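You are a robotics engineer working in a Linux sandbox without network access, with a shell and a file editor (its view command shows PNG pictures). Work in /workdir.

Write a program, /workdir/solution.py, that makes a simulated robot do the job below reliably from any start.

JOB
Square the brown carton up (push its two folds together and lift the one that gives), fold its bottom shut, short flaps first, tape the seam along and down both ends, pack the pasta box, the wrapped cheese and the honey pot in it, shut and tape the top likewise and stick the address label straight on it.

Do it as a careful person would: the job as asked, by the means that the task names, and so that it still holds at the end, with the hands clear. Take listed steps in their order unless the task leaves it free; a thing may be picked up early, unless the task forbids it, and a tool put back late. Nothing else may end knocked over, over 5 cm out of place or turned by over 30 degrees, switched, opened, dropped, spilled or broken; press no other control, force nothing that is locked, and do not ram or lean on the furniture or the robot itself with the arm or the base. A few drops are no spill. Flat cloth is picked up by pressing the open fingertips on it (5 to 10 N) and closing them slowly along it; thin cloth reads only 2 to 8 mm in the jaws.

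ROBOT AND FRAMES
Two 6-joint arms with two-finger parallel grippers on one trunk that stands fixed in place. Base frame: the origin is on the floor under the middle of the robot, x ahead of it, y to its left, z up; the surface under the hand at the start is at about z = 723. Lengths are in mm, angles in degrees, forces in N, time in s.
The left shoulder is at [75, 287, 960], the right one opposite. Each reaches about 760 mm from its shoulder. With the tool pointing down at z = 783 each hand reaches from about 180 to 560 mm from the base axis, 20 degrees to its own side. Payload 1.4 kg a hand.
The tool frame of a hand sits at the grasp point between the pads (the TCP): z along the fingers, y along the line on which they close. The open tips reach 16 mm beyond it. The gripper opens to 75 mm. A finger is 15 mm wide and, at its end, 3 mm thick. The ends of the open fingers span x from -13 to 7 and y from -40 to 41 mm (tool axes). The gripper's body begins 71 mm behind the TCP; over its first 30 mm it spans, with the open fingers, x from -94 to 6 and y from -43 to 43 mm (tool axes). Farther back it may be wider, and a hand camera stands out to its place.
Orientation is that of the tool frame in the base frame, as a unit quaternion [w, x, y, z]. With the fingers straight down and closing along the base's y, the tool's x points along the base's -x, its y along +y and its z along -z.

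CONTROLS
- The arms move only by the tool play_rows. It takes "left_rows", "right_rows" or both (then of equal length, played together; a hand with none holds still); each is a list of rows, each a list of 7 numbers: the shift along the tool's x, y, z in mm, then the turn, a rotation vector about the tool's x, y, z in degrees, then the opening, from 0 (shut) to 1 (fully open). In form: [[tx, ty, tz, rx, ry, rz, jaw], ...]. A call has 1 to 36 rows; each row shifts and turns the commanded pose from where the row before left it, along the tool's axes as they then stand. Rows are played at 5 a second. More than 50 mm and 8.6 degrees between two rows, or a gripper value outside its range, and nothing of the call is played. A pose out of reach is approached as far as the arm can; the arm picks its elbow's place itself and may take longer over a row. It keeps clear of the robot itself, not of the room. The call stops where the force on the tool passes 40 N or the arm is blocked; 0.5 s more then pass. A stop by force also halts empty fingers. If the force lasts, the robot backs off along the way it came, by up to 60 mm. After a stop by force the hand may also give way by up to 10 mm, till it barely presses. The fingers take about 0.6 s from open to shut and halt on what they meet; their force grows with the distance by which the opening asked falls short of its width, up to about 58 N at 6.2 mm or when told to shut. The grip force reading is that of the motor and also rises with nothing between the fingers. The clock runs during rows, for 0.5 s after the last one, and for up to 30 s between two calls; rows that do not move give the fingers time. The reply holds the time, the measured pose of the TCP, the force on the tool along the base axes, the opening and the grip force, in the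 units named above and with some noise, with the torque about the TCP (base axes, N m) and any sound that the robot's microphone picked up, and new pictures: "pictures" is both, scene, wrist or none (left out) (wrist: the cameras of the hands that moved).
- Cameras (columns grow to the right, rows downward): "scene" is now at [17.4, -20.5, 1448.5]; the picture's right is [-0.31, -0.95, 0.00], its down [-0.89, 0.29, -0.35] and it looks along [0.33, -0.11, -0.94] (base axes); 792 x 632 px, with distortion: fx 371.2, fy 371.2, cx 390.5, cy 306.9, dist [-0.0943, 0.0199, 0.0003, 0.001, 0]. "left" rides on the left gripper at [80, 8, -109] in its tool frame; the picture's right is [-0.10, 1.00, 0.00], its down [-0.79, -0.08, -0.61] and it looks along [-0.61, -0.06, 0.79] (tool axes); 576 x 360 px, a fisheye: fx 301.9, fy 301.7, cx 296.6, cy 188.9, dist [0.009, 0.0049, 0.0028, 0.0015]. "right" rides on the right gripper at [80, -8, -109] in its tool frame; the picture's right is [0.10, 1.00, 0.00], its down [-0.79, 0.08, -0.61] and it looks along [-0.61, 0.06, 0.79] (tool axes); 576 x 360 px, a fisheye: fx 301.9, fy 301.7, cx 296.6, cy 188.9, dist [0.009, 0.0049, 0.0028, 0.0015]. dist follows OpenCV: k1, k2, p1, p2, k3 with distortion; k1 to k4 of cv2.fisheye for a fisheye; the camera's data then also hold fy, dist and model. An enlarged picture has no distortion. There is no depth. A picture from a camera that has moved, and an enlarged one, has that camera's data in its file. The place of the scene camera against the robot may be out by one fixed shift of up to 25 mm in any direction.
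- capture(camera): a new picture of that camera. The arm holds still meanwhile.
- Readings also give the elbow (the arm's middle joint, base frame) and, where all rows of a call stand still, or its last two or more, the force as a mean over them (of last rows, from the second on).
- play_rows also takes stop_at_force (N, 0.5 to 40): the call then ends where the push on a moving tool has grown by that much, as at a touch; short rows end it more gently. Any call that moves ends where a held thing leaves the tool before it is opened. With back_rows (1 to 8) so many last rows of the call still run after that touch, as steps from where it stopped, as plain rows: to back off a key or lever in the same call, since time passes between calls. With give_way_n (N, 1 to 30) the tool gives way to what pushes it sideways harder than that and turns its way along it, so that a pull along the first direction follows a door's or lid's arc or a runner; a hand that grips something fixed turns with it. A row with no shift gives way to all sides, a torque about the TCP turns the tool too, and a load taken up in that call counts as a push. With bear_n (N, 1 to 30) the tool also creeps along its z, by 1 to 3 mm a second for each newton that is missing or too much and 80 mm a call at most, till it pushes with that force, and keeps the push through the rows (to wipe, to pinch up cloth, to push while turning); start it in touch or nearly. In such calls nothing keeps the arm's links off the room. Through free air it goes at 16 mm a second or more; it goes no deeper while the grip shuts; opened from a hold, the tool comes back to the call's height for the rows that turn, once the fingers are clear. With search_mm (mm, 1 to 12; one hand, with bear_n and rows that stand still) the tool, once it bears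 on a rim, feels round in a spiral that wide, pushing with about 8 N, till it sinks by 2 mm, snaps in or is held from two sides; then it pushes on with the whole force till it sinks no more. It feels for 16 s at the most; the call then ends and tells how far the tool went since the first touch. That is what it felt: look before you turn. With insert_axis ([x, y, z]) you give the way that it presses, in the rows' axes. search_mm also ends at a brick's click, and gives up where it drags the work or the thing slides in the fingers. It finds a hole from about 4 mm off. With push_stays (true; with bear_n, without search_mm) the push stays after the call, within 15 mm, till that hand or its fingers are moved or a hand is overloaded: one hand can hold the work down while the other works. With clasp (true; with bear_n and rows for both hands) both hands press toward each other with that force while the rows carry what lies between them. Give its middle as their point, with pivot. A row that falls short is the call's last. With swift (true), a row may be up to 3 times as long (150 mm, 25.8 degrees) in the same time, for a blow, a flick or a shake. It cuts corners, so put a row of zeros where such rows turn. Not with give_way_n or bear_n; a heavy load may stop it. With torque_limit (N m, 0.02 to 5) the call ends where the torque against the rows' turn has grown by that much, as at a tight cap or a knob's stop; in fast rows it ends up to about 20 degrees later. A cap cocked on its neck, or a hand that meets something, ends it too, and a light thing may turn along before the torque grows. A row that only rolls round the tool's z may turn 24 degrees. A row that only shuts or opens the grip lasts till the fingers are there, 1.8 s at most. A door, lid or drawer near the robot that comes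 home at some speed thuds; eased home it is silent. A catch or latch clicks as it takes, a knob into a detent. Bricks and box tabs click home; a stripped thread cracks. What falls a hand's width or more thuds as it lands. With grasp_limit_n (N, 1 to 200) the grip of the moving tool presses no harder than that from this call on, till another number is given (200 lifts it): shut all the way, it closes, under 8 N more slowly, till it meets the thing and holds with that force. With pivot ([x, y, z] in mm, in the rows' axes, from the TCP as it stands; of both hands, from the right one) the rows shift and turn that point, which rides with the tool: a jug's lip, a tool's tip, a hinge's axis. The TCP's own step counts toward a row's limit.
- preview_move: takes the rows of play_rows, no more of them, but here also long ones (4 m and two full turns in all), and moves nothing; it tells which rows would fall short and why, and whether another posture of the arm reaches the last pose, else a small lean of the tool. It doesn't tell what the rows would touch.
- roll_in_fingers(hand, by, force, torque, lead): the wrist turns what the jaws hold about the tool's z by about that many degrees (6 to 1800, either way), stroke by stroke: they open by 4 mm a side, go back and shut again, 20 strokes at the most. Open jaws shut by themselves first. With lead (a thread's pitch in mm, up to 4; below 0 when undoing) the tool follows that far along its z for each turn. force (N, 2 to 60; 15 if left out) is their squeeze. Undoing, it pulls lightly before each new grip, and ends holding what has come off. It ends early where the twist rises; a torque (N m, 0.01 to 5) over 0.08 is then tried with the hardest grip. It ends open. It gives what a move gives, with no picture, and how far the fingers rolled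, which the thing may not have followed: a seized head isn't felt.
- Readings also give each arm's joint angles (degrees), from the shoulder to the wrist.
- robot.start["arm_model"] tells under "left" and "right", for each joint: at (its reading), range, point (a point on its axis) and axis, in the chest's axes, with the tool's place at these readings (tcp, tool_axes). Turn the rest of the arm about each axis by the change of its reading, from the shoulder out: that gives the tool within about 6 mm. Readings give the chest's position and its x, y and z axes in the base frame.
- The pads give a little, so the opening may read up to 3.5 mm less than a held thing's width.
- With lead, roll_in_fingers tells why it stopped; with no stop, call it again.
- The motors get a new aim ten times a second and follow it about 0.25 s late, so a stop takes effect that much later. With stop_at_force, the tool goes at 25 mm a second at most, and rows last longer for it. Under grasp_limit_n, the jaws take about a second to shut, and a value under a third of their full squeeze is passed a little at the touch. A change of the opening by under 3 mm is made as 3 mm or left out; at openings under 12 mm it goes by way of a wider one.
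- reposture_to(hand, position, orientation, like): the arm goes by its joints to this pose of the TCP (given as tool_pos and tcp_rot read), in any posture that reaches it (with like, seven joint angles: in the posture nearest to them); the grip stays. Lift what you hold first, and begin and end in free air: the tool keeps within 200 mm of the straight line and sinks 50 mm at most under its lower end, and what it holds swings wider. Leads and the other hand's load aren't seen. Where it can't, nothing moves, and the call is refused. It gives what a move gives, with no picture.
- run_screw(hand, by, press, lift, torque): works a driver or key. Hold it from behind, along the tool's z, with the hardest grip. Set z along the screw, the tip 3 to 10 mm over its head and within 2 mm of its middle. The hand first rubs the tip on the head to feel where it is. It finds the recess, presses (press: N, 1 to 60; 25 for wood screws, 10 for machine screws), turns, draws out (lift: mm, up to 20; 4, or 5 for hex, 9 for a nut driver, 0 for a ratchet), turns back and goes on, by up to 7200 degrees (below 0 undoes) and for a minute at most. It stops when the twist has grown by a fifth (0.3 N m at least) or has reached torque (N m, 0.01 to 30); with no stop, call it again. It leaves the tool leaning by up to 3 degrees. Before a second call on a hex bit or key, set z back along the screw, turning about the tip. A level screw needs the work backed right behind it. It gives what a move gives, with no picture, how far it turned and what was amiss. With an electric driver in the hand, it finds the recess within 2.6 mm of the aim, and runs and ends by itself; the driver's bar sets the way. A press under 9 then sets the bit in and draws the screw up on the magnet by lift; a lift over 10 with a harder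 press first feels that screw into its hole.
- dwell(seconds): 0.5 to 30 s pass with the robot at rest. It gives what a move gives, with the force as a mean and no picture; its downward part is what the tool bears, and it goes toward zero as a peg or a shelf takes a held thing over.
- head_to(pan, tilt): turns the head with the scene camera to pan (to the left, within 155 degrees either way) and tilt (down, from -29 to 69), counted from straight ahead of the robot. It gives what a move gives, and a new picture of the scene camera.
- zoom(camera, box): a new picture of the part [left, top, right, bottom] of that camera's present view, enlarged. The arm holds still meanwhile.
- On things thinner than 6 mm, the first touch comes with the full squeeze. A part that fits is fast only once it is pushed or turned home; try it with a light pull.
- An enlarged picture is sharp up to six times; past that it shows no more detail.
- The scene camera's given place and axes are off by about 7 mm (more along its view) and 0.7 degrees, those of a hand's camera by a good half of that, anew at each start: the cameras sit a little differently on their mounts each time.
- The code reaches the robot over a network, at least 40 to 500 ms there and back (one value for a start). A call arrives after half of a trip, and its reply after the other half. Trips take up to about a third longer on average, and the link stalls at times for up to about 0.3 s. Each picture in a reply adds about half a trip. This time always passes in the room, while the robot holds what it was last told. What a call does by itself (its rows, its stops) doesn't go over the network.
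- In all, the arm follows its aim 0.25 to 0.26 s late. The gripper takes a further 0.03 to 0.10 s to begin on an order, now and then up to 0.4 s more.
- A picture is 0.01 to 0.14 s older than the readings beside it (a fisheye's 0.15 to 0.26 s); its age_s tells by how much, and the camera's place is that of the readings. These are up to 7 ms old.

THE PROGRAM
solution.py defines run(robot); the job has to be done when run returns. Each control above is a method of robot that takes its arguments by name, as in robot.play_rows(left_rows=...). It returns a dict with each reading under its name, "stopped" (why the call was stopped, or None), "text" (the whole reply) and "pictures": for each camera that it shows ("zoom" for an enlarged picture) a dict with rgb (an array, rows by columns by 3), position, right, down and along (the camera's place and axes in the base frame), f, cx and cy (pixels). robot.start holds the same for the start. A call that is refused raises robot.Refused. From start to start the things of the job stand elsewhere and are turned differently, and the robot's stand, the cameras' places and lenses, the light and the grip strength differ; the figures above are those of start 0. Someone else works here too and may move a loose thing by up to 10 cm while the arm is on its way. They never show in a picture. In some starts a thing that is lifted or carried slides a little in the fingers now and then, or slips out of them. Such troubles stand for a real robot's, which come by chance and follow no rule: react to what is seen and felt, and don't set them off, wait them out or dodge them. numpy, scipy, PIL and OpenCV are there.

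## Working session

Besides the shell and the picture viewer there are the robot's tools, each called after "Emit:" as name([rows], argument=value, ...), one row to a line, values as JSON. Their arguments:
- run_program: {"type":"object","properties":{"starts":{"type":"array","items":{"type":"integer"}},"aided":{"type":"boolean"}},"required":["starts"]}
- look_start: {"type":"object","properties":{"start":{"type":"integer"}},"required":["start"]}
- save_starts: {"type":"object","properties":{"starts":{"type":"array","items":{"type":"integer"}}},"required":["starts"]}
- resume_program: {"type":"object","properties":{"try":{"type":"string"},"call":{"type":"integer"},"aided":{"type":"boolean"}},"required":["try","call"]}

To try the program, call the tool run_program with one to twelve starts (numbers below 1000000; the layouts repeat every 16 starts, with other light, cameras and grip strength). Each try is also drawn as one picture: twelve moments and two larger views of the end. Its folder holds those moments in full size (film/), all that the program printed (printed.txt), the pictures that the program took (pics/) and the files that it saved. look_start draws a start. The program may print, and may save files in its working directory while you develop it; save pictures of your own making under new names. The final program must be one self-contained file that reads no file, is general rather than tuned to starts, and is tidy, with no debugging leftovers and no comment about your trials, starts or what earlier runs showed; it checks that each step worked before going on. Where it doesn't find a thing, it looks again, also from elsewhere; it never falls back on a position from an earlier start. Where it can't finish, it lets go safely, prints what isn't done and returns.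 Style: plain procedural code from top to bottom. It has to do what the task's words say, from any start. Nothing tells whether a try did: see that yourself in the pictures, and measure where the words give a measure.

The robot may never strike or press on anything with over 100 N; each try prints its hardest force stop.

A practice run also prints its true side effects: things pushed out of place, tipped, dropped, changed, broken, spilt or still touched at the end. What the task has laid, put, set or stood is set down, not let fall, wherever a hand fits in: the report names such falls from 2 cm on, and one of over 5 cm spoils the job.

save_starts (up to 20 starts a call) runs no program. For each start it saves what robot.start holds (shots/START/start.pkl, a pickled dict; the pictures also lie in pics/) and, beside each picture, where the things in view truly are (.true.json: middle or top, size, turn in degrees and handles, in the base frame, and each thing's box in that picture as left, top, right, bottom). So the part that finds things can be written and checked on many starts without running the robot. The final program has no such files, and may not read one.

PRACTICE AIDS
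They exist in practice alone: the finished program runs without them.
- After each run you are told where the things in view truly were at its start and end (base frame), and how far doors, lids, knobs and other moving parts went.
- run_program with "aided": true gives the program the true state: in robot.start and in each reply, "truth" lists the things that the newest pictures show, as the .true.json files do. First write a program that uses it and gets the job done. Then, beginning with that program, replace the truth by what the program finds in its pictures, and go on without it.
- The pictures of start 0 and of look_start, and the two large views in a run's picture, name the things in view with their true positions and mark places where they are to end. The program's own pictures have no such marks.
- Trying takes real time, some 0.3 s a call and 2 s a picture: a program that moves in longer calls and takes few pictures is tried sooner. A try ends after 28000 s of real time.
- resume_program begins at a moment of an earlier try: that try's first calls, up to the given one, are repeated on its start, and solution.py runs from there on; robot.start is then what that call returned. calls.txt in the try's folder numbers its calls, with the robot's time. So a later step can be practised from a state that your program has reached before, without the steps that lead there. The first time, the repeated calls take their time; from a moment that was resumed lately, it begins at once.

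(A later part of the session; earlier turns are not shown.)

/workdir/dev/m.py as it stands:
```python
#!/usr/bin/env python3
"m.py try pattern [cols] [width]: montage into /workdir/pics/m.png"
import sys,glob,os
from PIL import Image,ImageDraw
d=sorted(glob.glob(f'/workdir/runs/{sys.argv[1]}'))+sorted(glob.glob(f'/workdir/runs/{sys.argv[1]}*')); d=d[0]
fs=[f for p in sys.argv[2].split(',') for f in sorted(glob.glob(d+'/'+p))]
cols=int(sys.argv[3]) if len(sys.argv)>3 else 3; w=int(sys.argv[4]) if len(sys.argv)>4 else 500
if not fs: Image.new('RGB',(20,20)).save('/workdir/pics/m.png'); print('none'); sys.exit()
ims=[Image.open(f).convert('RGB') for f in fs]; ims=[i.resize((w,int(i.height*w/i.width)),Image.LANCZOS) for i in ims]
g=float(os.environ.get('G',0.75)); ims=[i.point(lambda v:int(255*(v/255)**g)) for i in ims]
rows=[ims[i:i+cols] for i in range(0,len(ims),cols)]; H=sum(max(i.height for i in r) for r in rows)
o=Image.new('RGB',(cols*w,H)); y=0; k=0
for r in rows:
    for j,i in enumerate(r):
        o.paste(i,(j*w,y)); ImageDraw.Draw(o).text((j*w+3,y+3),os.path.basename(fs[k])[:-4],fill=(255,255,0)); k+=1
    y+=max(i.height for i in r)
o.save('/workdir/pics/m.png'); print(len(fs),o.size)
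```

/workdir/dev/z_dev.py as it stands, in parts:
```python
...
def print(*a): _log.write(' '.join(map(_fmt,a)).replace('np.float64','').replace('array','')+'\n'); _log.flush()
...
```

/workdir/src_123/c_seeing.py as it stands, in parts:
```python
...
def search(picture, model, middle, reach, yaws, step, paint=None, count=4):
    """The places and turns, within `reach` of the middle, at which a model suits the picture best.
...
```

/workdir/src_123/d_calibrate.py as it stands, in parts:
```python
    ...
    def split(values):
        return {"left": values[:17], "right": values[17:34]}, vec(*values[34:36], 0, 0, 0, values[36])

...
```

View /workdir/pics/m.png

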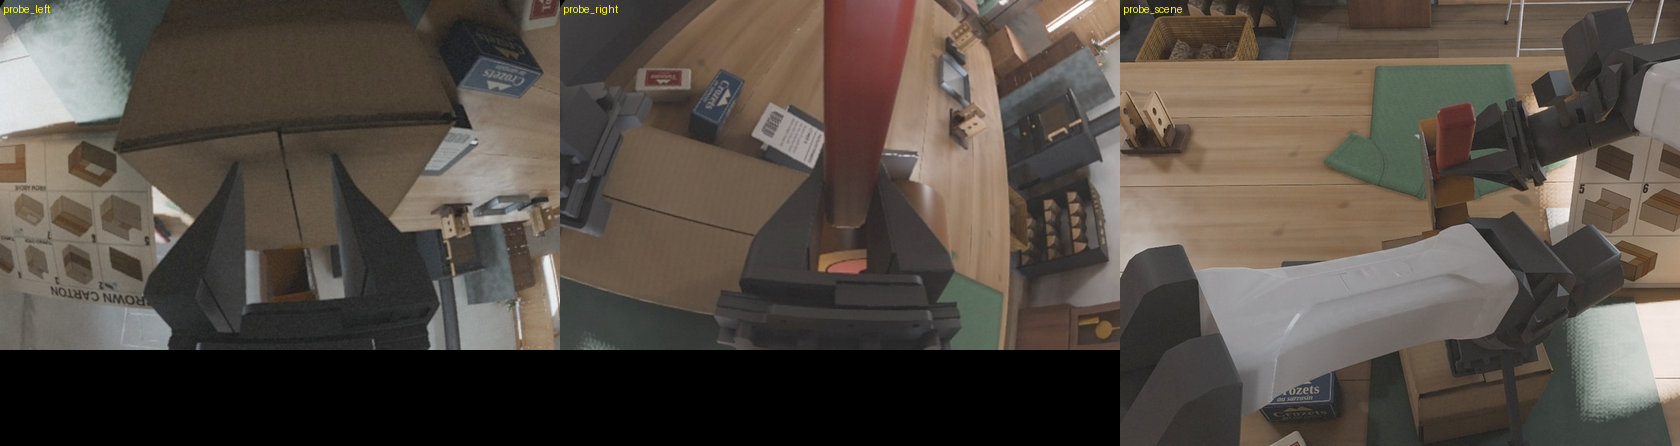

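```bash
cd /workdir && cat > solution.py <<'EOF'
import numpy as np, cv2
def run(robot):
    s=robot.start
    f=open('log.txt','w')
    f.write('\n'.join(l for l in s['text'].split('\n') if not l.startswith(('chest','head','truth','right joints','left joints')) and 'elbow' not in l and 'torque' not in l and 'finger' not in l)[:900]+'\n')
    r=robot.capture(camera='scene')
    r=robot.zoom(camera='scene',box=[150,50,600,410])
    cv2.imwrite('probe_scene.jpg',r['pictures']['zoom']['rgb'][:,:,::-1])
    T={e['name']:e for e in r.get('truth') or []}
    for n in T:
        if n in('red tape gun','brown carton inside'): f.write(n+str({k:v for k,v in T[n].items() if k in('centre','top','handles','yaw','tilt')})+'\n')
    r=robot.capture(camera='left')
    cv2.imwrite('probe_left.jpg',r['pictures']['left']['rgb'][:,:,::-1])
    r=robot.capture(camera='right')
    cv2.imwrite('probe_right.jpg',r['pictures']['right']['rgb'][:,:,::-1])
    robot.head_to(pan=150,tilt=0)
EOF
cp solution.py dev/probe.py; grep -n "roll\|wall\|edge\|hold\|inhand" runs/124_start192/log.txt | head -24 | cut -c1-200
```

```text
16:  sq #80 -1.0 2 7 [-5.  4. -3.] [-4. 15.  0.] 397.6 [ 4. -6. -4.] | [ 357. -107.  730.] yaw 89 wall 2 B 0 -0 0 0 T 0 -0 0 0
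17:  sq #82 -1.0 2 29 [-4.  0. -2.] [-5. 21.  0.] 387.7 [  4. -23.   1.] | [ 358. -107.  730.] yaw 89 wall 2 B 0 -0 0 0 T 0 -0 0 0
18:  sq #84 -1.0 10 29 [-4.  1. -2.] [-6. 20. -2.] 387.4 [  0. -23.  -2.] | [ 358. -106.  740.] yaw 89 wall 9 B 0 -0 0 0 T 0 -0 0 0
19:  sq #86 -1.0 27 12 [-5.  4. -3.] [-0. 15. -1.] 387.2 [ 2. -9. -2.] | [360. -98. 763.] yaw 89 wall 27 B 0 -0 -0 0 T 0 -0 0 0
20:  open #88 [-5.  4. -3.] [ 1. 14.  1.] [-4. -8. -0.] | [361. -44. 807.] yaw 89 wall 83 B 0 -0 0 0 T 0 -0 0 0
21:  carried #90 [465. -50. 723.] [-5. -3.  3.] [-1. 11.  4.] [-10.  -5.  13.] -9.6 261.2 | [443. -53. 814.] yaw 64 wall 90 B 0 -0 0 0 T 0 2 5 0
22:  alone #94 [11. 25.  0.] [ 1. -1. 11.] | [444. -42. 809.] yaw 65 wall 95 B 0 -0 0 0 T 0 1 3 0
23:  leant #97 132 [  3. -19.  -5.] [ 0. -2. 17.] | [442.  -5. 783.] yaw 65 wall 135 B 0 -0 0 0 T -0 1 1 0
24:  carton #101 [431. -51. 807.] yaw -19 sh 2 [ 1. -0. -2.  0.] 0.84 0.84 c1.00 | [430. -50. 806.] yaw 71 wall 93 B 0 -0 0 0 T -0 0 1 0
28:  pinch #108 3.0 [ 3. -0.  4.] | [458. -60. 834.] yaw 68 wall 88 B 0 -0 0 -6 T -0 0 1 0
29:  carried #112 3.0 [-1.  2. -1.] | [453. -42. 850.] yaw -90 wall 88 B 0 -0 0 -2 T -0 0 1 0
30:  carton #117 [418. -41. 855.] yaw 89 sh 2 [ 1. -3. -0. -4.] 0.76 0.76 c1.00 | [452. -48. 835.] yaw 89 wall 87 B 0 -0 0 -1 T -0 0 1 0
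39:  fold #130 {'left': 0, 'right': 1} 160 | [418. -38. 854.] yaw 88 wall 88 B 161 160 -1 -1 T -0 0 1 0
40:  carton #135 [421. -41. 855.] yaw 88 sh 2 [94. 96. -4. -4.] 0.66 0.66 c1.00 | [418. -38. 854.] yaw 88 wall 88 B 100 100 -1 -1 T -0 0 1 1
43:  pinch #142 3.0 [-2.  3.  3.] | [417. -38. 855.] yaw 89 wall 88 B 99 100 -1 -3 T -0 0 1 1
44:  carton #150 [392. -29. 855.] yaw 9 sh 2 [96. 96. -1. -3.] 0.64 0.64 c1.00 | [391. -25. 854.] yaw 9 wall 88 B 99 100 -1 -1 T -0 0 1 1
50:  fold #159 {'left': 2, 'right': 3} 90 | [394. -34. 854.] yaw 9 wall 88 B 99 100 90 90 T -0 0 -5 7
51:  carton #164 [393. -31. 855.] yaw 9 sh 2 [95. 96. 58. 52.] 0.68 0.68 c1.00 | [392. -29. 854.] yaw 9 wall 88 B 99 100 53 53 T -0 0 -0 3
56:  inhand 3.5 0.32 21.7 ('true', ([ 44.1,   1.3, -21.3]), ([-86.1,  17.6,  34.9]))
57:  inhand 4.0 0.09 21.7 ('true', ([ 42.8,   0.6, -20.2]), ([-85.9,  17.7,  36.4]))
58:  carton #181 [393. -31. 855.] yaw 9 sh 2 [96. 96. 58. 52.] 0.69 0.69 c1.00 | [392. -29. 854.] yaw 9 wall 88 B 99 100 53 53 T -0 0 -0 3
59:  hold #187 [-4.  5. -8.] [-0. -0. 21.] 44.1 | [392. -27. 854.] yaw 9 wall 88 B 99 100 90 91 T -0 0 1 1
61:  inhand 4.0 0.21 21.7 ('true', ([35.4, -1.9, -7.3]), ([-87.2,  14.6,  33.3]))
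62:  wall #199 11 -42.0 18 read [125.  -1. -49.] true [135.  -7. -57.] rip 0 0 | [392. -28. 854.] yaw 9 88 B 99 100 90 91 T -0 0 0 2
```

Emit:
resume_program(try="123_start192", call=192, aided=true)

```text
start 192: the program ran to its end; ended at 558 s after 5 calls; force stops 0; side effects: parcel gun is still touched; picture: runs/127_start192/film.png
truly, at the start (base frame, mm): brown carton middle [355.0, -35.0, 725.0], turned -90.0 degrees; pasta box middle [340.0, 210.0, 750.0], turned -87.0 degrees; brown carton inside top [310.0, -35.0, 806.0], turned -90.0 degrees; wrapped cheese middle [230.0, 200.0, 740.0], turned -147.0 degrees; honey pot middle [317.0, -559.0, 751.0], turned -86.0 degrees; address label middle [480.0, 200.0, 795.0], turned -90.0 degrees; brown carton left bottom flap middle [268.0, 5.0, 731.0], turned to 0.0 degrees (shut 90.0, open 0.0); brown carton left wall middle [355.0, 5.0, 731.0], turned to 2.0 degrees (shut 90.0, open 0.0); brown carton back wall middle [355.0, -195.0, 734.0], turned to 178.0 degrees (shut 90.0, open 0.0); brown carton back bottom flap middle [264.0, -195.0, 734.0], turned to 0.0 degrees (shut 90.0, open 0.0); label feeder middle [506.0, 200.0, 757.0], turned -90.0 degrees; brown carton front bottom flap middle [264.0, -35.0, 725.0], turned to 0.0 degrees (shut 90.0, open 0.0); brown carton left top flap middle [442.0, 5.0, 731.0], turned to 0.0 degrees (shut 90.0, open 0.0); brown carton back top flap middle [446.0, -195.0, 734.0], turned to 0.0 degrees (shut 90.0, open 0.0); brown carton front top flap middle [446.0, -35.0, 725.0], turned to 0.0 degrees (shut 90.0, open 0.0); red tape gun middle [358.0, -420.0, 749.0], turned 0.0 degrees
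truly, at the end (base frame, mm): brown carton middle [325.0, 42.0, 854.0], turned -171.0 degrees; pasta box middle [340.0, 210.0, 750.0], turned -87.0 degrees; brown carton inside top [338.0, -39.0, 899.0], turned -171.0 degrees; wrapped cheese middle [230.0, 200.0, 740.0], turned -147.0 degrees; address label middle [480.0, 200.0, 795.0], turned -90.0 degrees; brown carton right bottom flap middle [257.0, -52.0, 894.0], turned to 100.0 degrees (shut 90.0, open 0.0); red tape gun middle [475.0, -4.0, 1034.0], turned -10.0 degrees; brown carton back bottom flap middle [344.0, -79.0, 905.0], turned to 90.8 degrees (shut 90.0, open 0.0); brown carton front bottom flap middle [331.0, 2.0, 905.0], turned to 90.7 degrees (shut 90.0, open 0.0); brown carton right wall middle [217.0, -59.0, 854.0], turned to 89.7 degrees (shut 90.0, open 0.0); brown carton back wall middle [351.0, -120.0, 854.0], turned to 90.3 degrees (shut 90.0, open 0.0); brown carton left bottom flap middle [418.0, -25.0, 894.0], turned to 99.7 degrees (shut 90.0, open 0.0); brown carton right top flap middle [218.0, -59.0, 767.0], turned to 0.2 degrees (shut 90.0, open 0.0); brown carton left wall middle [458.0, -19.0, 855.0], turned to 89.7 degrees (shut 90.0, open 0.0); brown carton front top flap middle [325.0, 42.0, 763.0], turned to 0.7 degrees (shut 90.0, open 0.0); brown carton left top flap middle [458.0, -19.0, 767.0], turned to 0.0 degrees (shut 90.0, open 0.0)
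truly, parts that move: brown carton left bottom flap turns from 90 (shut) to 0 (open) degrees: 0 at the start, 0 to 99.7 on the way, 99.7 at the end; brown carton left wall turns from 90 (shut) to 0 (open) degrees: 2 at the start, 2 to 89.7 on the way, 89.7 at the end; brown carton back wall turns from 90 (shut) to 0 (open) degrees: 178 at the start, 90.3 to 178 on the way, 90.3 at the end; brown carton back bottom flap turns from 90 (shut) to 0 (open) degrees: 0 at the start, 0 to 90.9 on the way, 90.8 at the end; brown carton front bottom flap turns from 90 (shut) to 0 (open) degrees: 0 at the start, 0 to 90.7 on the way, 90.7 at the end; brown carton left top flap turns from 90 (shut) to 0 (open) degrees: 0 at the start, 0 to 0 on the way, 0 at the end; brown carton back top flap turns from 90 (shut) to 0 (open) degrees: 0 at the start, 0 to 0 on the way, 0 at the end; brown carton front top flap turns from 90 (shut) to 0 (open) degrees: 0 at the start, 0 to 0.7 on the way, 0.7 at the end
```

```bash
cd /workdir && cut -c1-300 runs/127_start192/log.txt; python3 dev/m.py 127_start192 'probe*.jpg' 3 560
```

```text
clock: 552.9
left_tool_pos: [268.1, -62.9, 954.2]
left_tcp_rot: [0.264, -0.113, 0.958, 0.005]
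left_ft_force: [2.4, -7.4, 0.1]
left_joint angles: [66.2, 25.9, 0.0, 79.0, 65.9, 119.4, 77.3]
right_tool_pos: [448.6, -5.1, 1077.8]
right_tcp_rot: [-0.342, 0.491, 0.691, 0.406]
right_ft_force: [8.3, -1.0, -2.3]
right_joint angles: [17.2, 29.7, 0.0, 76.3, 50.0, 28.6, 102.4]
heard: snap
brown carton inside{'top': [339.0, -39.0, 899.0], 'yaw': -171.0}
red tape gun{'centre': [476.0, -4.0, 1034.0], 'yaw': -10.0, 'tilt': 84, 'handles': [[431.0, -2.0, 1117.0]]}
3 (1680, 446)
```

View /workdir/pics/m.png

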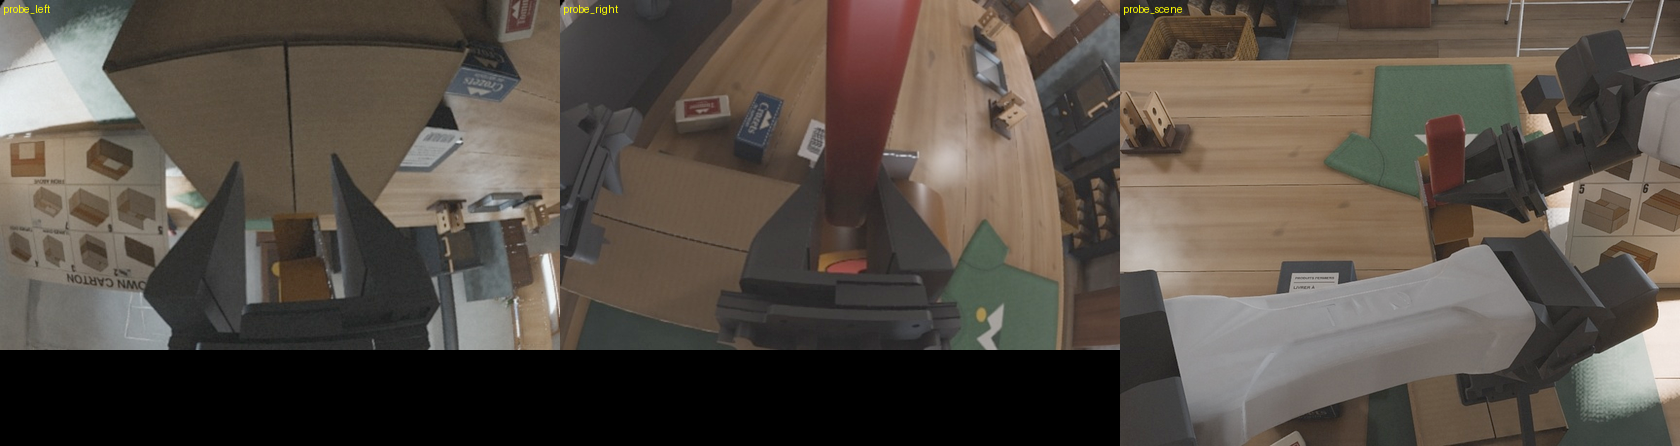

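```bash
cd /workdir && sed -n 62,78p runs/124_start192/log.txt | cut -c1-150; python3 - <<'EOF'
import glob,re,numpy as np
rows=[]
for f in sorted(glob.glob('/workdir/runs/1[012]*_start*/log.txt')):
    L=open(f).read().split('\n')
    for i,l in enumerate(L):
        if l.startswith('  edge') and not L[i+1].startswith('  edge'):
            seq=[l]+[x for x in L[i+1:i+6] if x.startswith('  roll')][:2]
            def g(x):
                m=re.search(r'read \[(.*?)\] true (\[(.*?)\]|\?)',x)
                return [float(v) for v in m[1].split()],[float(v) for v in m[3].split()] if m[3] else [np.nan]*3
            if len(seq)==3: rows.append((f[14:27],int(l.split()[2]),[g(x) for x in seq]))
print(len(rows))
A=np.array([[r[2][k][0] for k in range(3)] for r in rows]); B=np.array([[r[2][k][1] for k in range(3)] for r in rows])
np.set_printoptions(precision=0,suppress=True,linewidth=200)
for k,n in enumerate(('edge','78','55')):
    print(n,'along',np.percentile(A[:,k,0],[0,5,50,95,99,100]),'up',np.percentile(A[:,k,2],[0,1,5,50,95,100]),'true along',np.nanpercentile(B[:,k,0],[0,5,50,95,100]),'up',np.nanpercentile(B[:,k,2],[0,5,50,95,100]))
print(np.unique([r[1] for r in rows],return_counts=True))
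for r,a,b in sorted(zip(rows,A,B),key=lambda x:-x[1][2,0])[:8]: print(r[0],r[1],a.ravel(),b.ravel())
EOF
```

```text
  wall #199 11 -42.0 18 read [125.  -1. -49.] true [135.  -7. -57.] rip 0 0 | [392. -28. 854.] yaw 9 88 B 99 100 90 91 T -0 0 0 2
  wall #201 11 -32.5 18 read [121.  -2. -44.] true [135.  -5. -54.] rip 0 0 | [390. -30. 856.] yaw 9 88 B 99 100 90 91 T -0 0 0 2
  wall #203 11 -23.0 18 read [123.  -2. -34.] true [134.  -4. -42.] rip 1 0 | [392. -30. 854.] yaw 9 88 B 99 100 90 91 T -0 0 0 2
  wall #205 11 -13.5 18 read [123.  -2. -24.] true [133.  -4. -32.] rip 2 0 | [392. -30. 854.] yaw 9 88 B 99 100 90 91 T -0 0 0 2
  wall #207 11 -4.0 18 read [124.  -2.  -9.] true [134.  -5. -15.] rip 3 0 | [392. -30. 854.] yaw 9 88 B 99 100 90 91 T -0 0 0 2
  edge #209 14 read [119.   1.  17.] true [123.  -0.   9.] rip 4 0 | [392. -30. 854.] yaw 9 88 B 99 100 90 91 T -0 0 0 2
  edge #211 20 read [107.   2.  19.] true [108.   2.  11.] rip 5 0 | [392. -30. 854.] yaw 9 88 B 99 100 90 91 T -0 0 0 2
  roll #214 78 18 read [96.  2. 14.] true [99.  4. 11.] rip 7 0 | [392. -29. 854.] yaw 9 88 B 99 100 91 91 T -0 0 0 2
  roll #216 55 18 read [72.  1. 13.] true [75.  2. 11.] rip 8 0 | [392. -29. 854.] yaw 9 88 B 99 100 91 91 T -0 0 0 2
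  roll #220 30 18 read [47. -1. 12.] true [49.  2. 10.] rip 9 0 | [392. -29. 854.] yaw 9 88 B 99 100 91 90 T -0 0 0 2
  roll #224 0 18 read [142.   1.  15.] true [14. -3.  9.] rip 11 0 | [520.  -4. 855.] yaw 15 88 B 99 100 91 90 T -0 0 1 0
  pushed [12. -4.  7.] [-10.   7.  -0.]
  track 0.51 156 [-6.1  2.6  0. ] 5.9 | [520.  -8. 855.] 15 [516.  -4. 854.] yaw 15
  roll #229 -25 44.0 read [-17.  -3.  10.] true [-13.  -3.  10.] rip 12 0 | [516.  -4. 854.] yaw 15 88 B 99 100 91 90 T -0 0 1 -0
  roll #231 -60 52.0 read [-57.  -1.   8.] true [-53.  -4.  10.] rip 13 0 | [516.  -4. 854.] yaw 15 88 B 99 100 91 90 T -0 0 1 -0
  roll #233 -74 55 read [-72.  -2.   7.] true [-69.  -4.  10.] rip 14 0 | [516.  -4. 854.] yaw 15 88 B 99 100 91 90 T -0 0 1 -0
  roll #235 -88 55 read [-85.  -1.   7.] true [-81.  -3.   9.] rip 15 0 | [516.  -4. 854.] yaw 15 88 B 99 100 91 90 T -0 0 1 -0
137
edge along [ 97. 100. 104. 109. 114. 116.] up [ 9. 10. 12. 14. 18. 23.] true along [ 96.  98. 104. 111. 120.] up [ 9. 10. 11. 16. 21.]
78 along [ 76.  78.  85.  96. 101. 129.] up [-2.  3.  6.  9. 12. 17.] true along [ 76.  80.  88.  98. 134.] up [-3. 10. 10. 11. 11.]
55 along [ 52.  55.  61.  72.  77. 119.] up [ 5.  5.  6.  9. 11. 17.] true along [ 53.  56.  64.  75. 126.] up [ 7. 10. 10. 11. 11.]
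(array([14, 20]), array([133,   4]))
104_start32/l 14 [116.   3.  14. 129. -29.  -2. 119. -11.   5.] [117.  -2.  11. 134. -34.  -3. 126. -16.   7.]
102_start12/l 14 [113.   3.  14. 102.  -3.  10.  77.   1.   9.] [116.  -0.  10. 104.  -4.  11.  80.  -0.  10.]
122_start32/l 14 [109.   2.  13.  95.  -8.   2.  77.  -0.   9.] [110.  -4.   9.  98. -11.   9.  79.  -6.   9.]
102_start15/l 14 [110.   3.  12.  98.   0.   8.  73.  -1.   8.] [106.   1.  10.  98.   0.  10.  74.  -1.  10.]
107_start56/l 14 [107.   6.  16.  96.  -0.   9.  73.   1.   9.] [107.   2.  13.  95.  -3.  10.  73.  -3.   9.]
109_start72/l 14 [102.   6.  13. 100.   2.   9.  73.  -1.   9.] [101.   7.  11.  98.   3.  10.  74.  -1.  10.]
124_start176/ 14 [114.   5.  16.  98.   3.  12.  73.   1.  11.] [115.   1.  11.  99.  -1.  10.  76.  -3.  10.]
101_start8/lo 14 [101.   5.  13.  95.  -2.   8.  72.  -1.   8.] [99.  3. 10. 94. -1. 10. 71.  0. 10.]
```

Emit:
resume_program(try="123_start173", call=459, aided=true)

```text
start 173: the program ran to its end; ended at 1171 s after 5 calls; force stops 0; side effects: parcel left is still touched; parcel gun is still touched; picture: runs/128_start173/film.png
truly, at the start (base frame, mm): pasta box middle [471.0, 286.0, 750.0], turned 88.0 degrees; brown carton inside top [410.0, 65.0, 806.0], turned -90.0 degrees; wrapped cheese middle [341.0, 289.0, 740.0], turned 23.0 degrees; honey pot middle [375.0, -431.0, 751.0], turned 39.0 degrees; address label middle [580.0, 300.0, 795.0], turned -90.0 degrees; brown carton back bottom flap middle [364.0, -95.0, 734.0], turned to 0.0 degrees (shut 90.0, open 0.0); brown carton back wall middle [455.0, -95.0, 734.0], turned to 178.0 degrees (shut 90.0, open 0.0); brown carton front bottom flap middle [364.0, 65.0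, 725.0], turned to 0.0 degrees (shut 90.0, open 0.0); brown carton left bottom flap middle [368.0, 105.0, 731.0], turned to 0.0 degrees (shut 90.0, open 0.0); brown carton left wall middle [455.0, 105.0, 731.0], turned to 2.0 degrees (shut 90.0, open 0.0); brown carton back top flap middle [546.0, -95.0, 734.0], turned to 0.0 degrees (shut 90.0, open 0.0); red tape gun middle [459.0, -320.0, 749.0], turned 0.0 degrees; brown carton front top flap middle [546.0, 65.0, 725.0], turned to 0.0 degrees (shut 90.0, open 0.0); brown carton left top flap middle [542.0, 105.0, 731.0], turned to 0.0 degrees (shut 90.0, open 0.0); label feeder middle [606.0, 300.0, 757.0], turned -90.0 degrees
truly, at the end (base frame, mm): brown carton middle [382.0, 100.0, 775.0], turned 14.0 degrees; wrapped cheese middle [397.0, 39.0, 750.0], turned 14.0 degrees; address label middle [580.0, 300.0, 795.0], turned -90.0 degrees; brown carton left wall middle [286.0, -9.0, 775.0], turned to 88.6 degrees (shut 90.0, open 0.0); brown carton left top flap middle [324.0, 2.0, 817.0], turned to 97.5 degrees (shut 90.0, open 0.0); red tape gun middle [442.0, 27.0, 990.0], turned 13.0 degrees; brown carton left bottom flap middle [325.0, 2.0, 728.0], turned to 89.7 degrees (shut 90.0, open 0.0); brown carton front top flap middle [392.0, 60.0, 826.0], turned to 90.3 degrees (shut 90.0, open 0.0); brown carton back top flap middle [416.0, -19.0, 826.0], turned to 90.3 degrees (shut 90.0, open 0.0); brown carton front bottom flap middle [392.0, 60.0, 725.0], turned to 90.0 degrees (shut 90.0, open 0.0); brown carton back wall middle [425.0, -58.0, 775.0], turned to 91.4 degrees (shut 90.0, open 0.0); brown carton right top flap middle [483.0, 40.0, 822.0], turned to 90.0 degrees (shut 90.0, open 0.0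); brown carton right bottom flap middle [483.0, 40.0, 728.0], turned to 89.7 degrees (shut 90.0, open 0.0); brown carton right wall middle [522.0, 50.0, 775.0], turned to 88.6 degrees (shut 90.0, open 0.0); label feeder middle [606.0, 300.0, 757.0], turned -90.0 degrees
truly, parts that move: brown carton back bottom flap turns from 90 (shut) to 0 (open) degrees: 0 at the start, -5.6 to 90.7 on the way, 90 at the end; brown carton back wall turns from 90 (shut) to 0 (open) degrees: 178 at the start, 45 to 178 on the way, 91.4 at the end; brown carton front bottom flap turns from 90 (shut) to 0 (open) degrees: 0 at the start, 0 to 90.7 on the way, 90 at the end; brown carton left bottom flap turns from 90 (shut) to 0 (open) degrees: 0 at the start, 0 to 160.3 on the way, 89.7 at the end; brown carton left wall turns from 90 (shut) to 0 (open) degrees: 2 at the start, 2 to 135 on the way, 88.6 at the end; brown carton back top flap turns from 90 (shut) to 0 (open) degrees: 0 at the start, -50.4 to 90.3 on the way, 90.3 at the end; brown carton front top flap turns from 90 (shut) to 0 (open) degrees: 0 at the start, -46.1 to 90.6 on the way, 90.3 at the end; brown carton left top flap turns from 90 (shut) to 0 (open) degrees: 0 at the start, -2.8 to 159.9 on the way, 97.5 at the end
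```

```bash
cd /workdir && cut -c1-300 runs/128_start173/log.txt; python3 dev/m.py 128_start173 'probe*.jpg' 3 560; sed -n 425,450p runs/123_start173/calls.txt | tr '\n' ';'
```

```text
clock: 1168.2
left_tool_pos: [281.3, 3.7, 791.3]
left_tcp_rot: [0.133, 0.594, 0.768, 0.199]
left_ft_force: [-5.3, 1.9, 1.6]
left_joint angles: [66.3, 40.3, 0.0, 100.0, 37.0, 117.5, -9.8]
right_tool_pos: [398.3, 24.6, 1038.4]
right_tcp_rot: [-0.279, 0.409, 0.747, 0.444]
right_ft_force: [6.1, 0.0, 5.9]
right_joint angles: [23.4, 21.8, 0.0, 96.9, 27.1, 32.9, 99.9]
brown carton inside{'top': [402.0, 20.0, 731.0], 'yaw': 14.0}
red tape gun{'centre': [442.0, 27.0, 990.0], 'yaw': 13.0, 'tilt': 90, 'handles': [[395.0, 15.0, 1071.0]]}
3 (1680, 446)
425 1093.6 s play_rows;426 1095.0 s play_rows;427 1096.3 s play_rows;428 1098.1 s play_rows;429 1098.1 s capture;430 1102.5 s play_rows;431 1102.6 s capture;432 1106.2 s play_rows;433 1106.3 s zoom;434 1113.3 s play_rows;435 1114.7 s play_rows;436 1119.2 s play_rows;437 1119.3 s zoom;438 1127.3 s play_rows;439 1129.9 s play_rows;440 1130.0 s capture;441 1133.2 s play_rows;442 1134.5 s play_rows;443 1135.9 s play_rows;444 1137.2 s play_rows;445 1138.6 s play_rows;446 1141.2 s play_rows;447 1142.5 s play_rows;448 1143.9 s play_rows;449 1145.5 s play_rows;450 1147.2 s play_rows;
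```

View /workdir/pics/m.png

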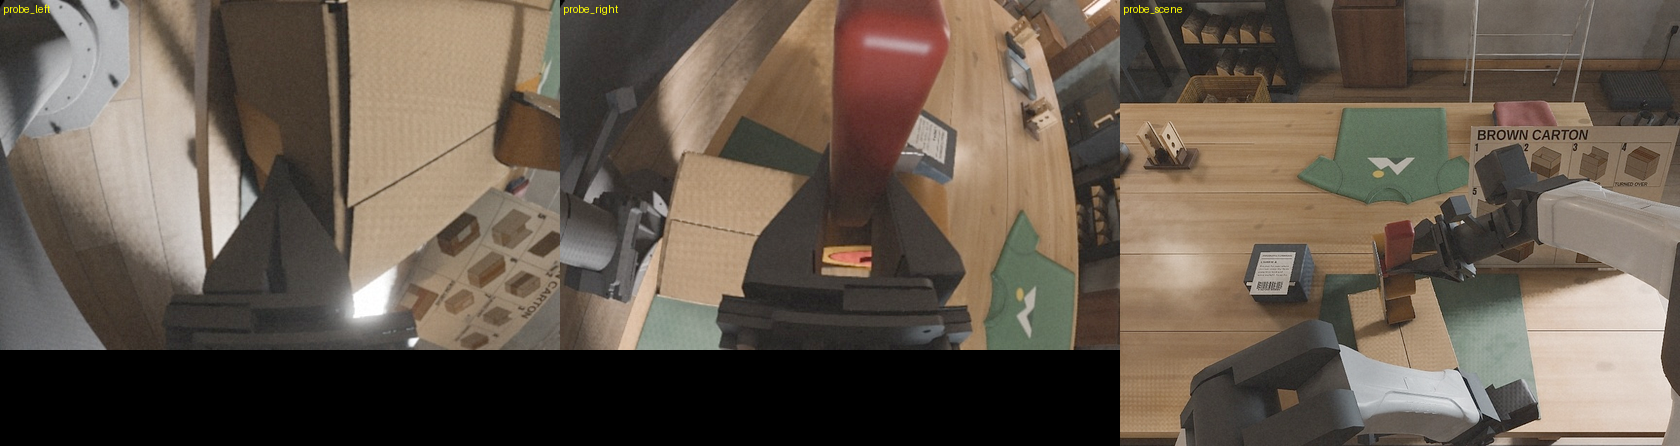

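Emit:
resume_program(try="123_start173", call=460, aided=true)

```text
start 173: the program ran to its end; ended at 1174 s after 5 calls; force stops 1, the hardest at 42 N; side effects: parcel left is still touched; parcel gun is still touched; picture: runs/129_start173/film.png
truly, at the start (base frame, mm): pasta box middle [471.0, 286.0, 750.0], turned 88.0 degrees; brown carton inside top [410.0, 65.0, 806.0], turned -90.0 degrees; wrapped cheese middle [341.0, 289.0, 740.0], turned 23.0 degrees; honey pot middle [375.0, -431.0, 751.0], turned 39.0 degrees; address label middle [580.0, 300.0, 795.0], turned -90.0 degrees; brown carton back bottom flap middle [364.0, -95.0, 734.0], turned to 0.0 degrees (shut 90.0, open 0.0); brown carton back wall middle [455.0, -95.0, 734.0], turned to 178.0 degrees (shut 90.0, open 0.0); brown carton front bottom flap middle [364.0, 65.0, 725.0], turned to 0.0 degrees (shut 90.0, open 0.0); brown carton left bottom flap middle [368.0, 105.0, 731.0], turned to 0.0 degrees (shut 90.0, open 0.0); brown carton left wall middle [455.0, 105.0, 731.0], turned to 2.0 degrees (shut 90.0, open 0.0); brown carton back top flap middle [546.0, -95.0, 734.0], turned to 0.0 degrees (shut 90.0, open 0.0); red tape gun middle [459.0, -320.0, 749.0], turned 0.0 degrees; brown carton front top flap middle [546.0, 65.0, 725.0], turned to 0.0 degrees (shut 90.0, open 0.0); brown carton left top flap middle [542.0, 105.0, 731.0], turned to 0.0 degrees (shut 90.0, open 0.0); label feeder middle [606.0, 300.0, 757.0], turned -90.0 degrees
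truly, at the end (base frame, mm): brown carton middle [382.0, 100.0, 775.0], turned 14.0 degrees; address label middle [580.0, 300.0, 795.0], turned -90.0 degrees; brown carton left wall middle [286.0, -9.0, 775.0], turned to 88.6 degrees (shut 90.0, open 0.0); brown carton left top flap middle [324.0, 2.0, 817.0], turned to 97.5 degrees (shut 90.0, open 0.0); red tape gun middle [460.0, 34.0, 989.0], turned 15.0 degrees; brown carton left bottom flap middle [325.0, 2.0, 728.0], turned to 89.7 degrees (shut 90.0, open 0.0); brown carton front top flap middle [392.0, 60.0, 826.0], turned to 90.3 degrees (shut 90.0, open 0.0); brown carton back top flap middle [416.0, -19.0, 826.0], turned to 90.3 degrees (shut 90.0, open 0.0); brown carton front bottom flap middle [392.0, 60.0, 725.0], turned to 90.0 degrees (shut 90.0, open 0.0); brown carton back wall middle [425.0, -58.0, 775.0], turned to 91.4 degrees (shut 90.0, open 0.0); brown carton right top flap middle [483.0, 40.0, 822.0], turned to 90.0 degrees (shut 90.0, open 0.0); brown carton right bottom flap middle [483.0, 40.0, 728.0], turned to 89.7 degrees (shut 90.0, open 0.0); brown carton right wall middle [522.0, 50.0, 775.0], turned to 88.6 degrees (shut 90.0, open 0.0); label feeder middle [606.0, 300.0, 757.0], turned -90.0 degrees
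truly, parts that move: brown carton back bottom flap turns from 90 (shut) to 0 (open) degrees: 0 at the start, 0 to 0 on the way, 0 at the end; brown carton back wall turns from 90 (shut) to 0 (open) degrees: 178 at the start, 91.4 to 178 on the way, 91.4 at the end; brown carton front bottom flap turns from 90 (shut) to 0 (open) degrees: 0 at the start, 0 to 90 on the way, 90 at the end; brown carton left bottom flap turns from 90 (shut) to 0 (open) degrees: 0 at the start, 0 to 89.7 on the way, 89.7 at the end; brown carton left wall turns from 90 (shut) to 0 (open) degrees: 2 at the start, 2 to 88.6 on the way, 88.6 at the end; brown carton back top flap turns from 90 (shut) to 0 (open) degrees: 0 at the start, 0 to 90.3 on the way, 90.3 at the end; brown carton front top flap turns from 90 (shut) to 0 (open) degrees: 0 at the start, 0 to 90.3 on the way, 90.3 at the end; brown carton left top flap turns from 90 (shut) to 0 (open) degrees: 0 at the start, 0 to 97.5 on the way, 97.5 at the end
```

```bash
cd /workdir && cut -c1-300 runs/129_start173/log.txt; python3 dev/m.py 129_start173 'probe*.jpg' 3 560; grep -n "roll #\|pushed" runs/124_start173/log.txt | cut -c1-170
```

```text
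clock: 1170.9
left_tool_pos: [281.2, 4.3, 791.7]
left_tcp_rot: [0.081, 0.598, 0.786, 0.138]
left_ft_force: [-3.4, -0.3, 5.3]
left_joint angles: [62.7, 40.3, 0.0, 97.1, 41.0, 108.4, -12.1]
right_tool_pos: [421.3, 31.3, 1042.7]
right_tcp_rot: [-0.305, 0.422, 0.735, 0.435]
right_ft_force: [7.3, 0.8, 4.1]
right_joint angles: [22.9, 27.7, 0.0, 87.8, 32.4, 31.0, 101.0]
stops so far: 1, the hardest at 42 N
stopped in row 11 (left hand): the force on the tool passed its limit at 42 N (the readings are from after the stop); the commanded pose is now the measured one
red tape gun{'centre': [460.0, 34.0, 989.0], 'yaw': 15.0, 'tilt': 90, 'handles': [[419.0, 24.0, 1075.0]]}
3 (1680, 446)
72:  roll #232 78 18 read [81.  4.  8.] true [83. -1. 10.] rip 4 0 | [404.  26. 854.] yaw 14 90 B 100 100 91 91 T -0 1 0 2
73:  roll #234 55 18 read [56. -0.  7.] true [57. -3. 10.] rip 5 0 | [404.  26. 854.] yaw 14 90 B 100 100 91 91 T -0 1 0 2
74:  roll #238 30 18 read [27.  2.  7.] true [29. -1. 10.] rip 6 0 | [404.  26. 854.] yaw 14 90 B 100 100 91 91 T -0 1 1 2
75:  roll #242 0 18 read [106.  -1.   7.] true [-7. -3. 10.] rip 8 0 | [514.  50. 854.] yaw 14 90 B 100 100 91 91 T -0 1 1 1
76:  pushed [7. 1. 7.] [-11.   4.   0.]
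78:  roll #247 -25 44.0 read [-33.   3.   5.] true [-31.  -1.   9.] rip 9 0 | [514.  51. 854.] yaw 14 90 B 100 100 91 91 T -0 1 1 1
79:  roll #249 -60 52.0 read [-65.  -0.   3.] true [-61.  -4.   8.] rip 10 0 | [514.  51. 854.] yaw 14 90 B 100 100 91 91 T -0 1 1 1
80:  roll #251 -74 55 read [-77.  -0.   3.] true [-72.  -3.   9.] rip 11 0 | [514.  51. 854.] yaw 14 90 B 100 100 91 91 T -0 1 1 1
81:  roll #253 -88 55 read [-91.  -2.   3.] true [-85.  -5.  10.] rip 12 0 | [514.  51. 854.] yaw 14 90 B 100 100 91 91 T -0 1 1 1
85:  roll #260 -94 55 read [-94.  -6.   3.] true [-91.  -4.   9.] rip 12 0 | [516.  44. 854.] yaw 14 90 B 100 100 91 91 T -0 1 -4 5
86:  roll #262 -100 55 read [-101.   -0.    3.] true [-97.   3.   9.] rip 12 0 | [516.  44. 854.] yaw 14 90 B 100 100 91 91 T -0 1 -4 6
87:  roll #264 -106 55 read [-108.    0.    3.] true [-104.    1.    9.] rip 13 0 | [516.  44. 854.] yaw 14 90 B 100 100 91 91 T -0 1 -4 6
133:  pushed #384 [ 4. -4.  4.] ('true', ([ 13., -54., -12.]), 0, 7) | [398.  26. 776.] yaw 16 wall 90 B 97 95 91 91 T 0 -1 -28 -28
212:  roll #560 78 18 read [78.  1.  8.] true [81. -5. 11.] rip 21 1 | [398.  26. 776.] yaw 16 90 B 90 90 90 90 T 99 90 90 90
213:  roll #562 55 18 read [55.  1.  8.] true [58. -5. 11.] rip 22 1 | [398.  26. 776.] yaw 16 90 B 90 90 90 90 T 99 90 90 90
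214:  roll #566 30 18 read [29. -0.  7.] true [32. -5. 11.] rip 23 1 | [398.  26. 776.] yaw 16 90 B 90 90 90 90 T 99 90 90 90
215:  roll #569 0 18 read [119.  -1.   8.] true [ 6. -4. 11.] rip 24 1 | [510.  57. 776.] yaw 18 90 B 90 90 90 90 T 99 90 90 90
216:  pushed [ 3. -1.  2.] [-11.   2.  -2.]
218:  roll #574 -25 44.0 read [-30.   3.   5.] true [-25.  -1.  11.] rip 26 1 | [510.  57. 776.] yaw 18 90 B 90 90 90 90 T 99 90 90 90
219:  roll #576 -60 52.0 read [-64.  -2.   5.] true [-59.  -5.  11.] rip 27 1 | [510.  57. 776.] yaw 18 90 B 90 90 90 90 T 99 90 90 90
220:  roll #578 -74 55 read [-77.   1.   5.] true [-72.  -4.   9.] rip 28 1 | [510.  57. 776.] yaw 18 90 B 90 90 90 90 T 99 90 90 90
221:  roll #580 -88 55 read [-88.   0.   4.] true [-83.  -4.  10.] rip 29 1 | [510.  57. 776.] yaw 18 90 B 90 90 90 90 T 99 90 90 90
225:  roll #590 -94 55 read [-95.  -2.   4.] true [-90.  -6.   9.] rip 29 1 | [510.  57. 776.] yaw 18 90 B 90 90 90 90 T 99 90 90 90
226:  roll #592 -100 55 read [-100.   -0.    5.] true [-96.  -3.   9.] rip 29 1 | [510.  57. 776.] yaw 18 90 B 90 90 90 90 T 99 90 90 90
227:  roll #594 -106 55 read [-105.   -1.    4.] true [-101.   -5.    9.] rip 29 1 | [510.  57. 776.] yaw 18 90 B 90 90 90 90 T 99 90 90 90
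```

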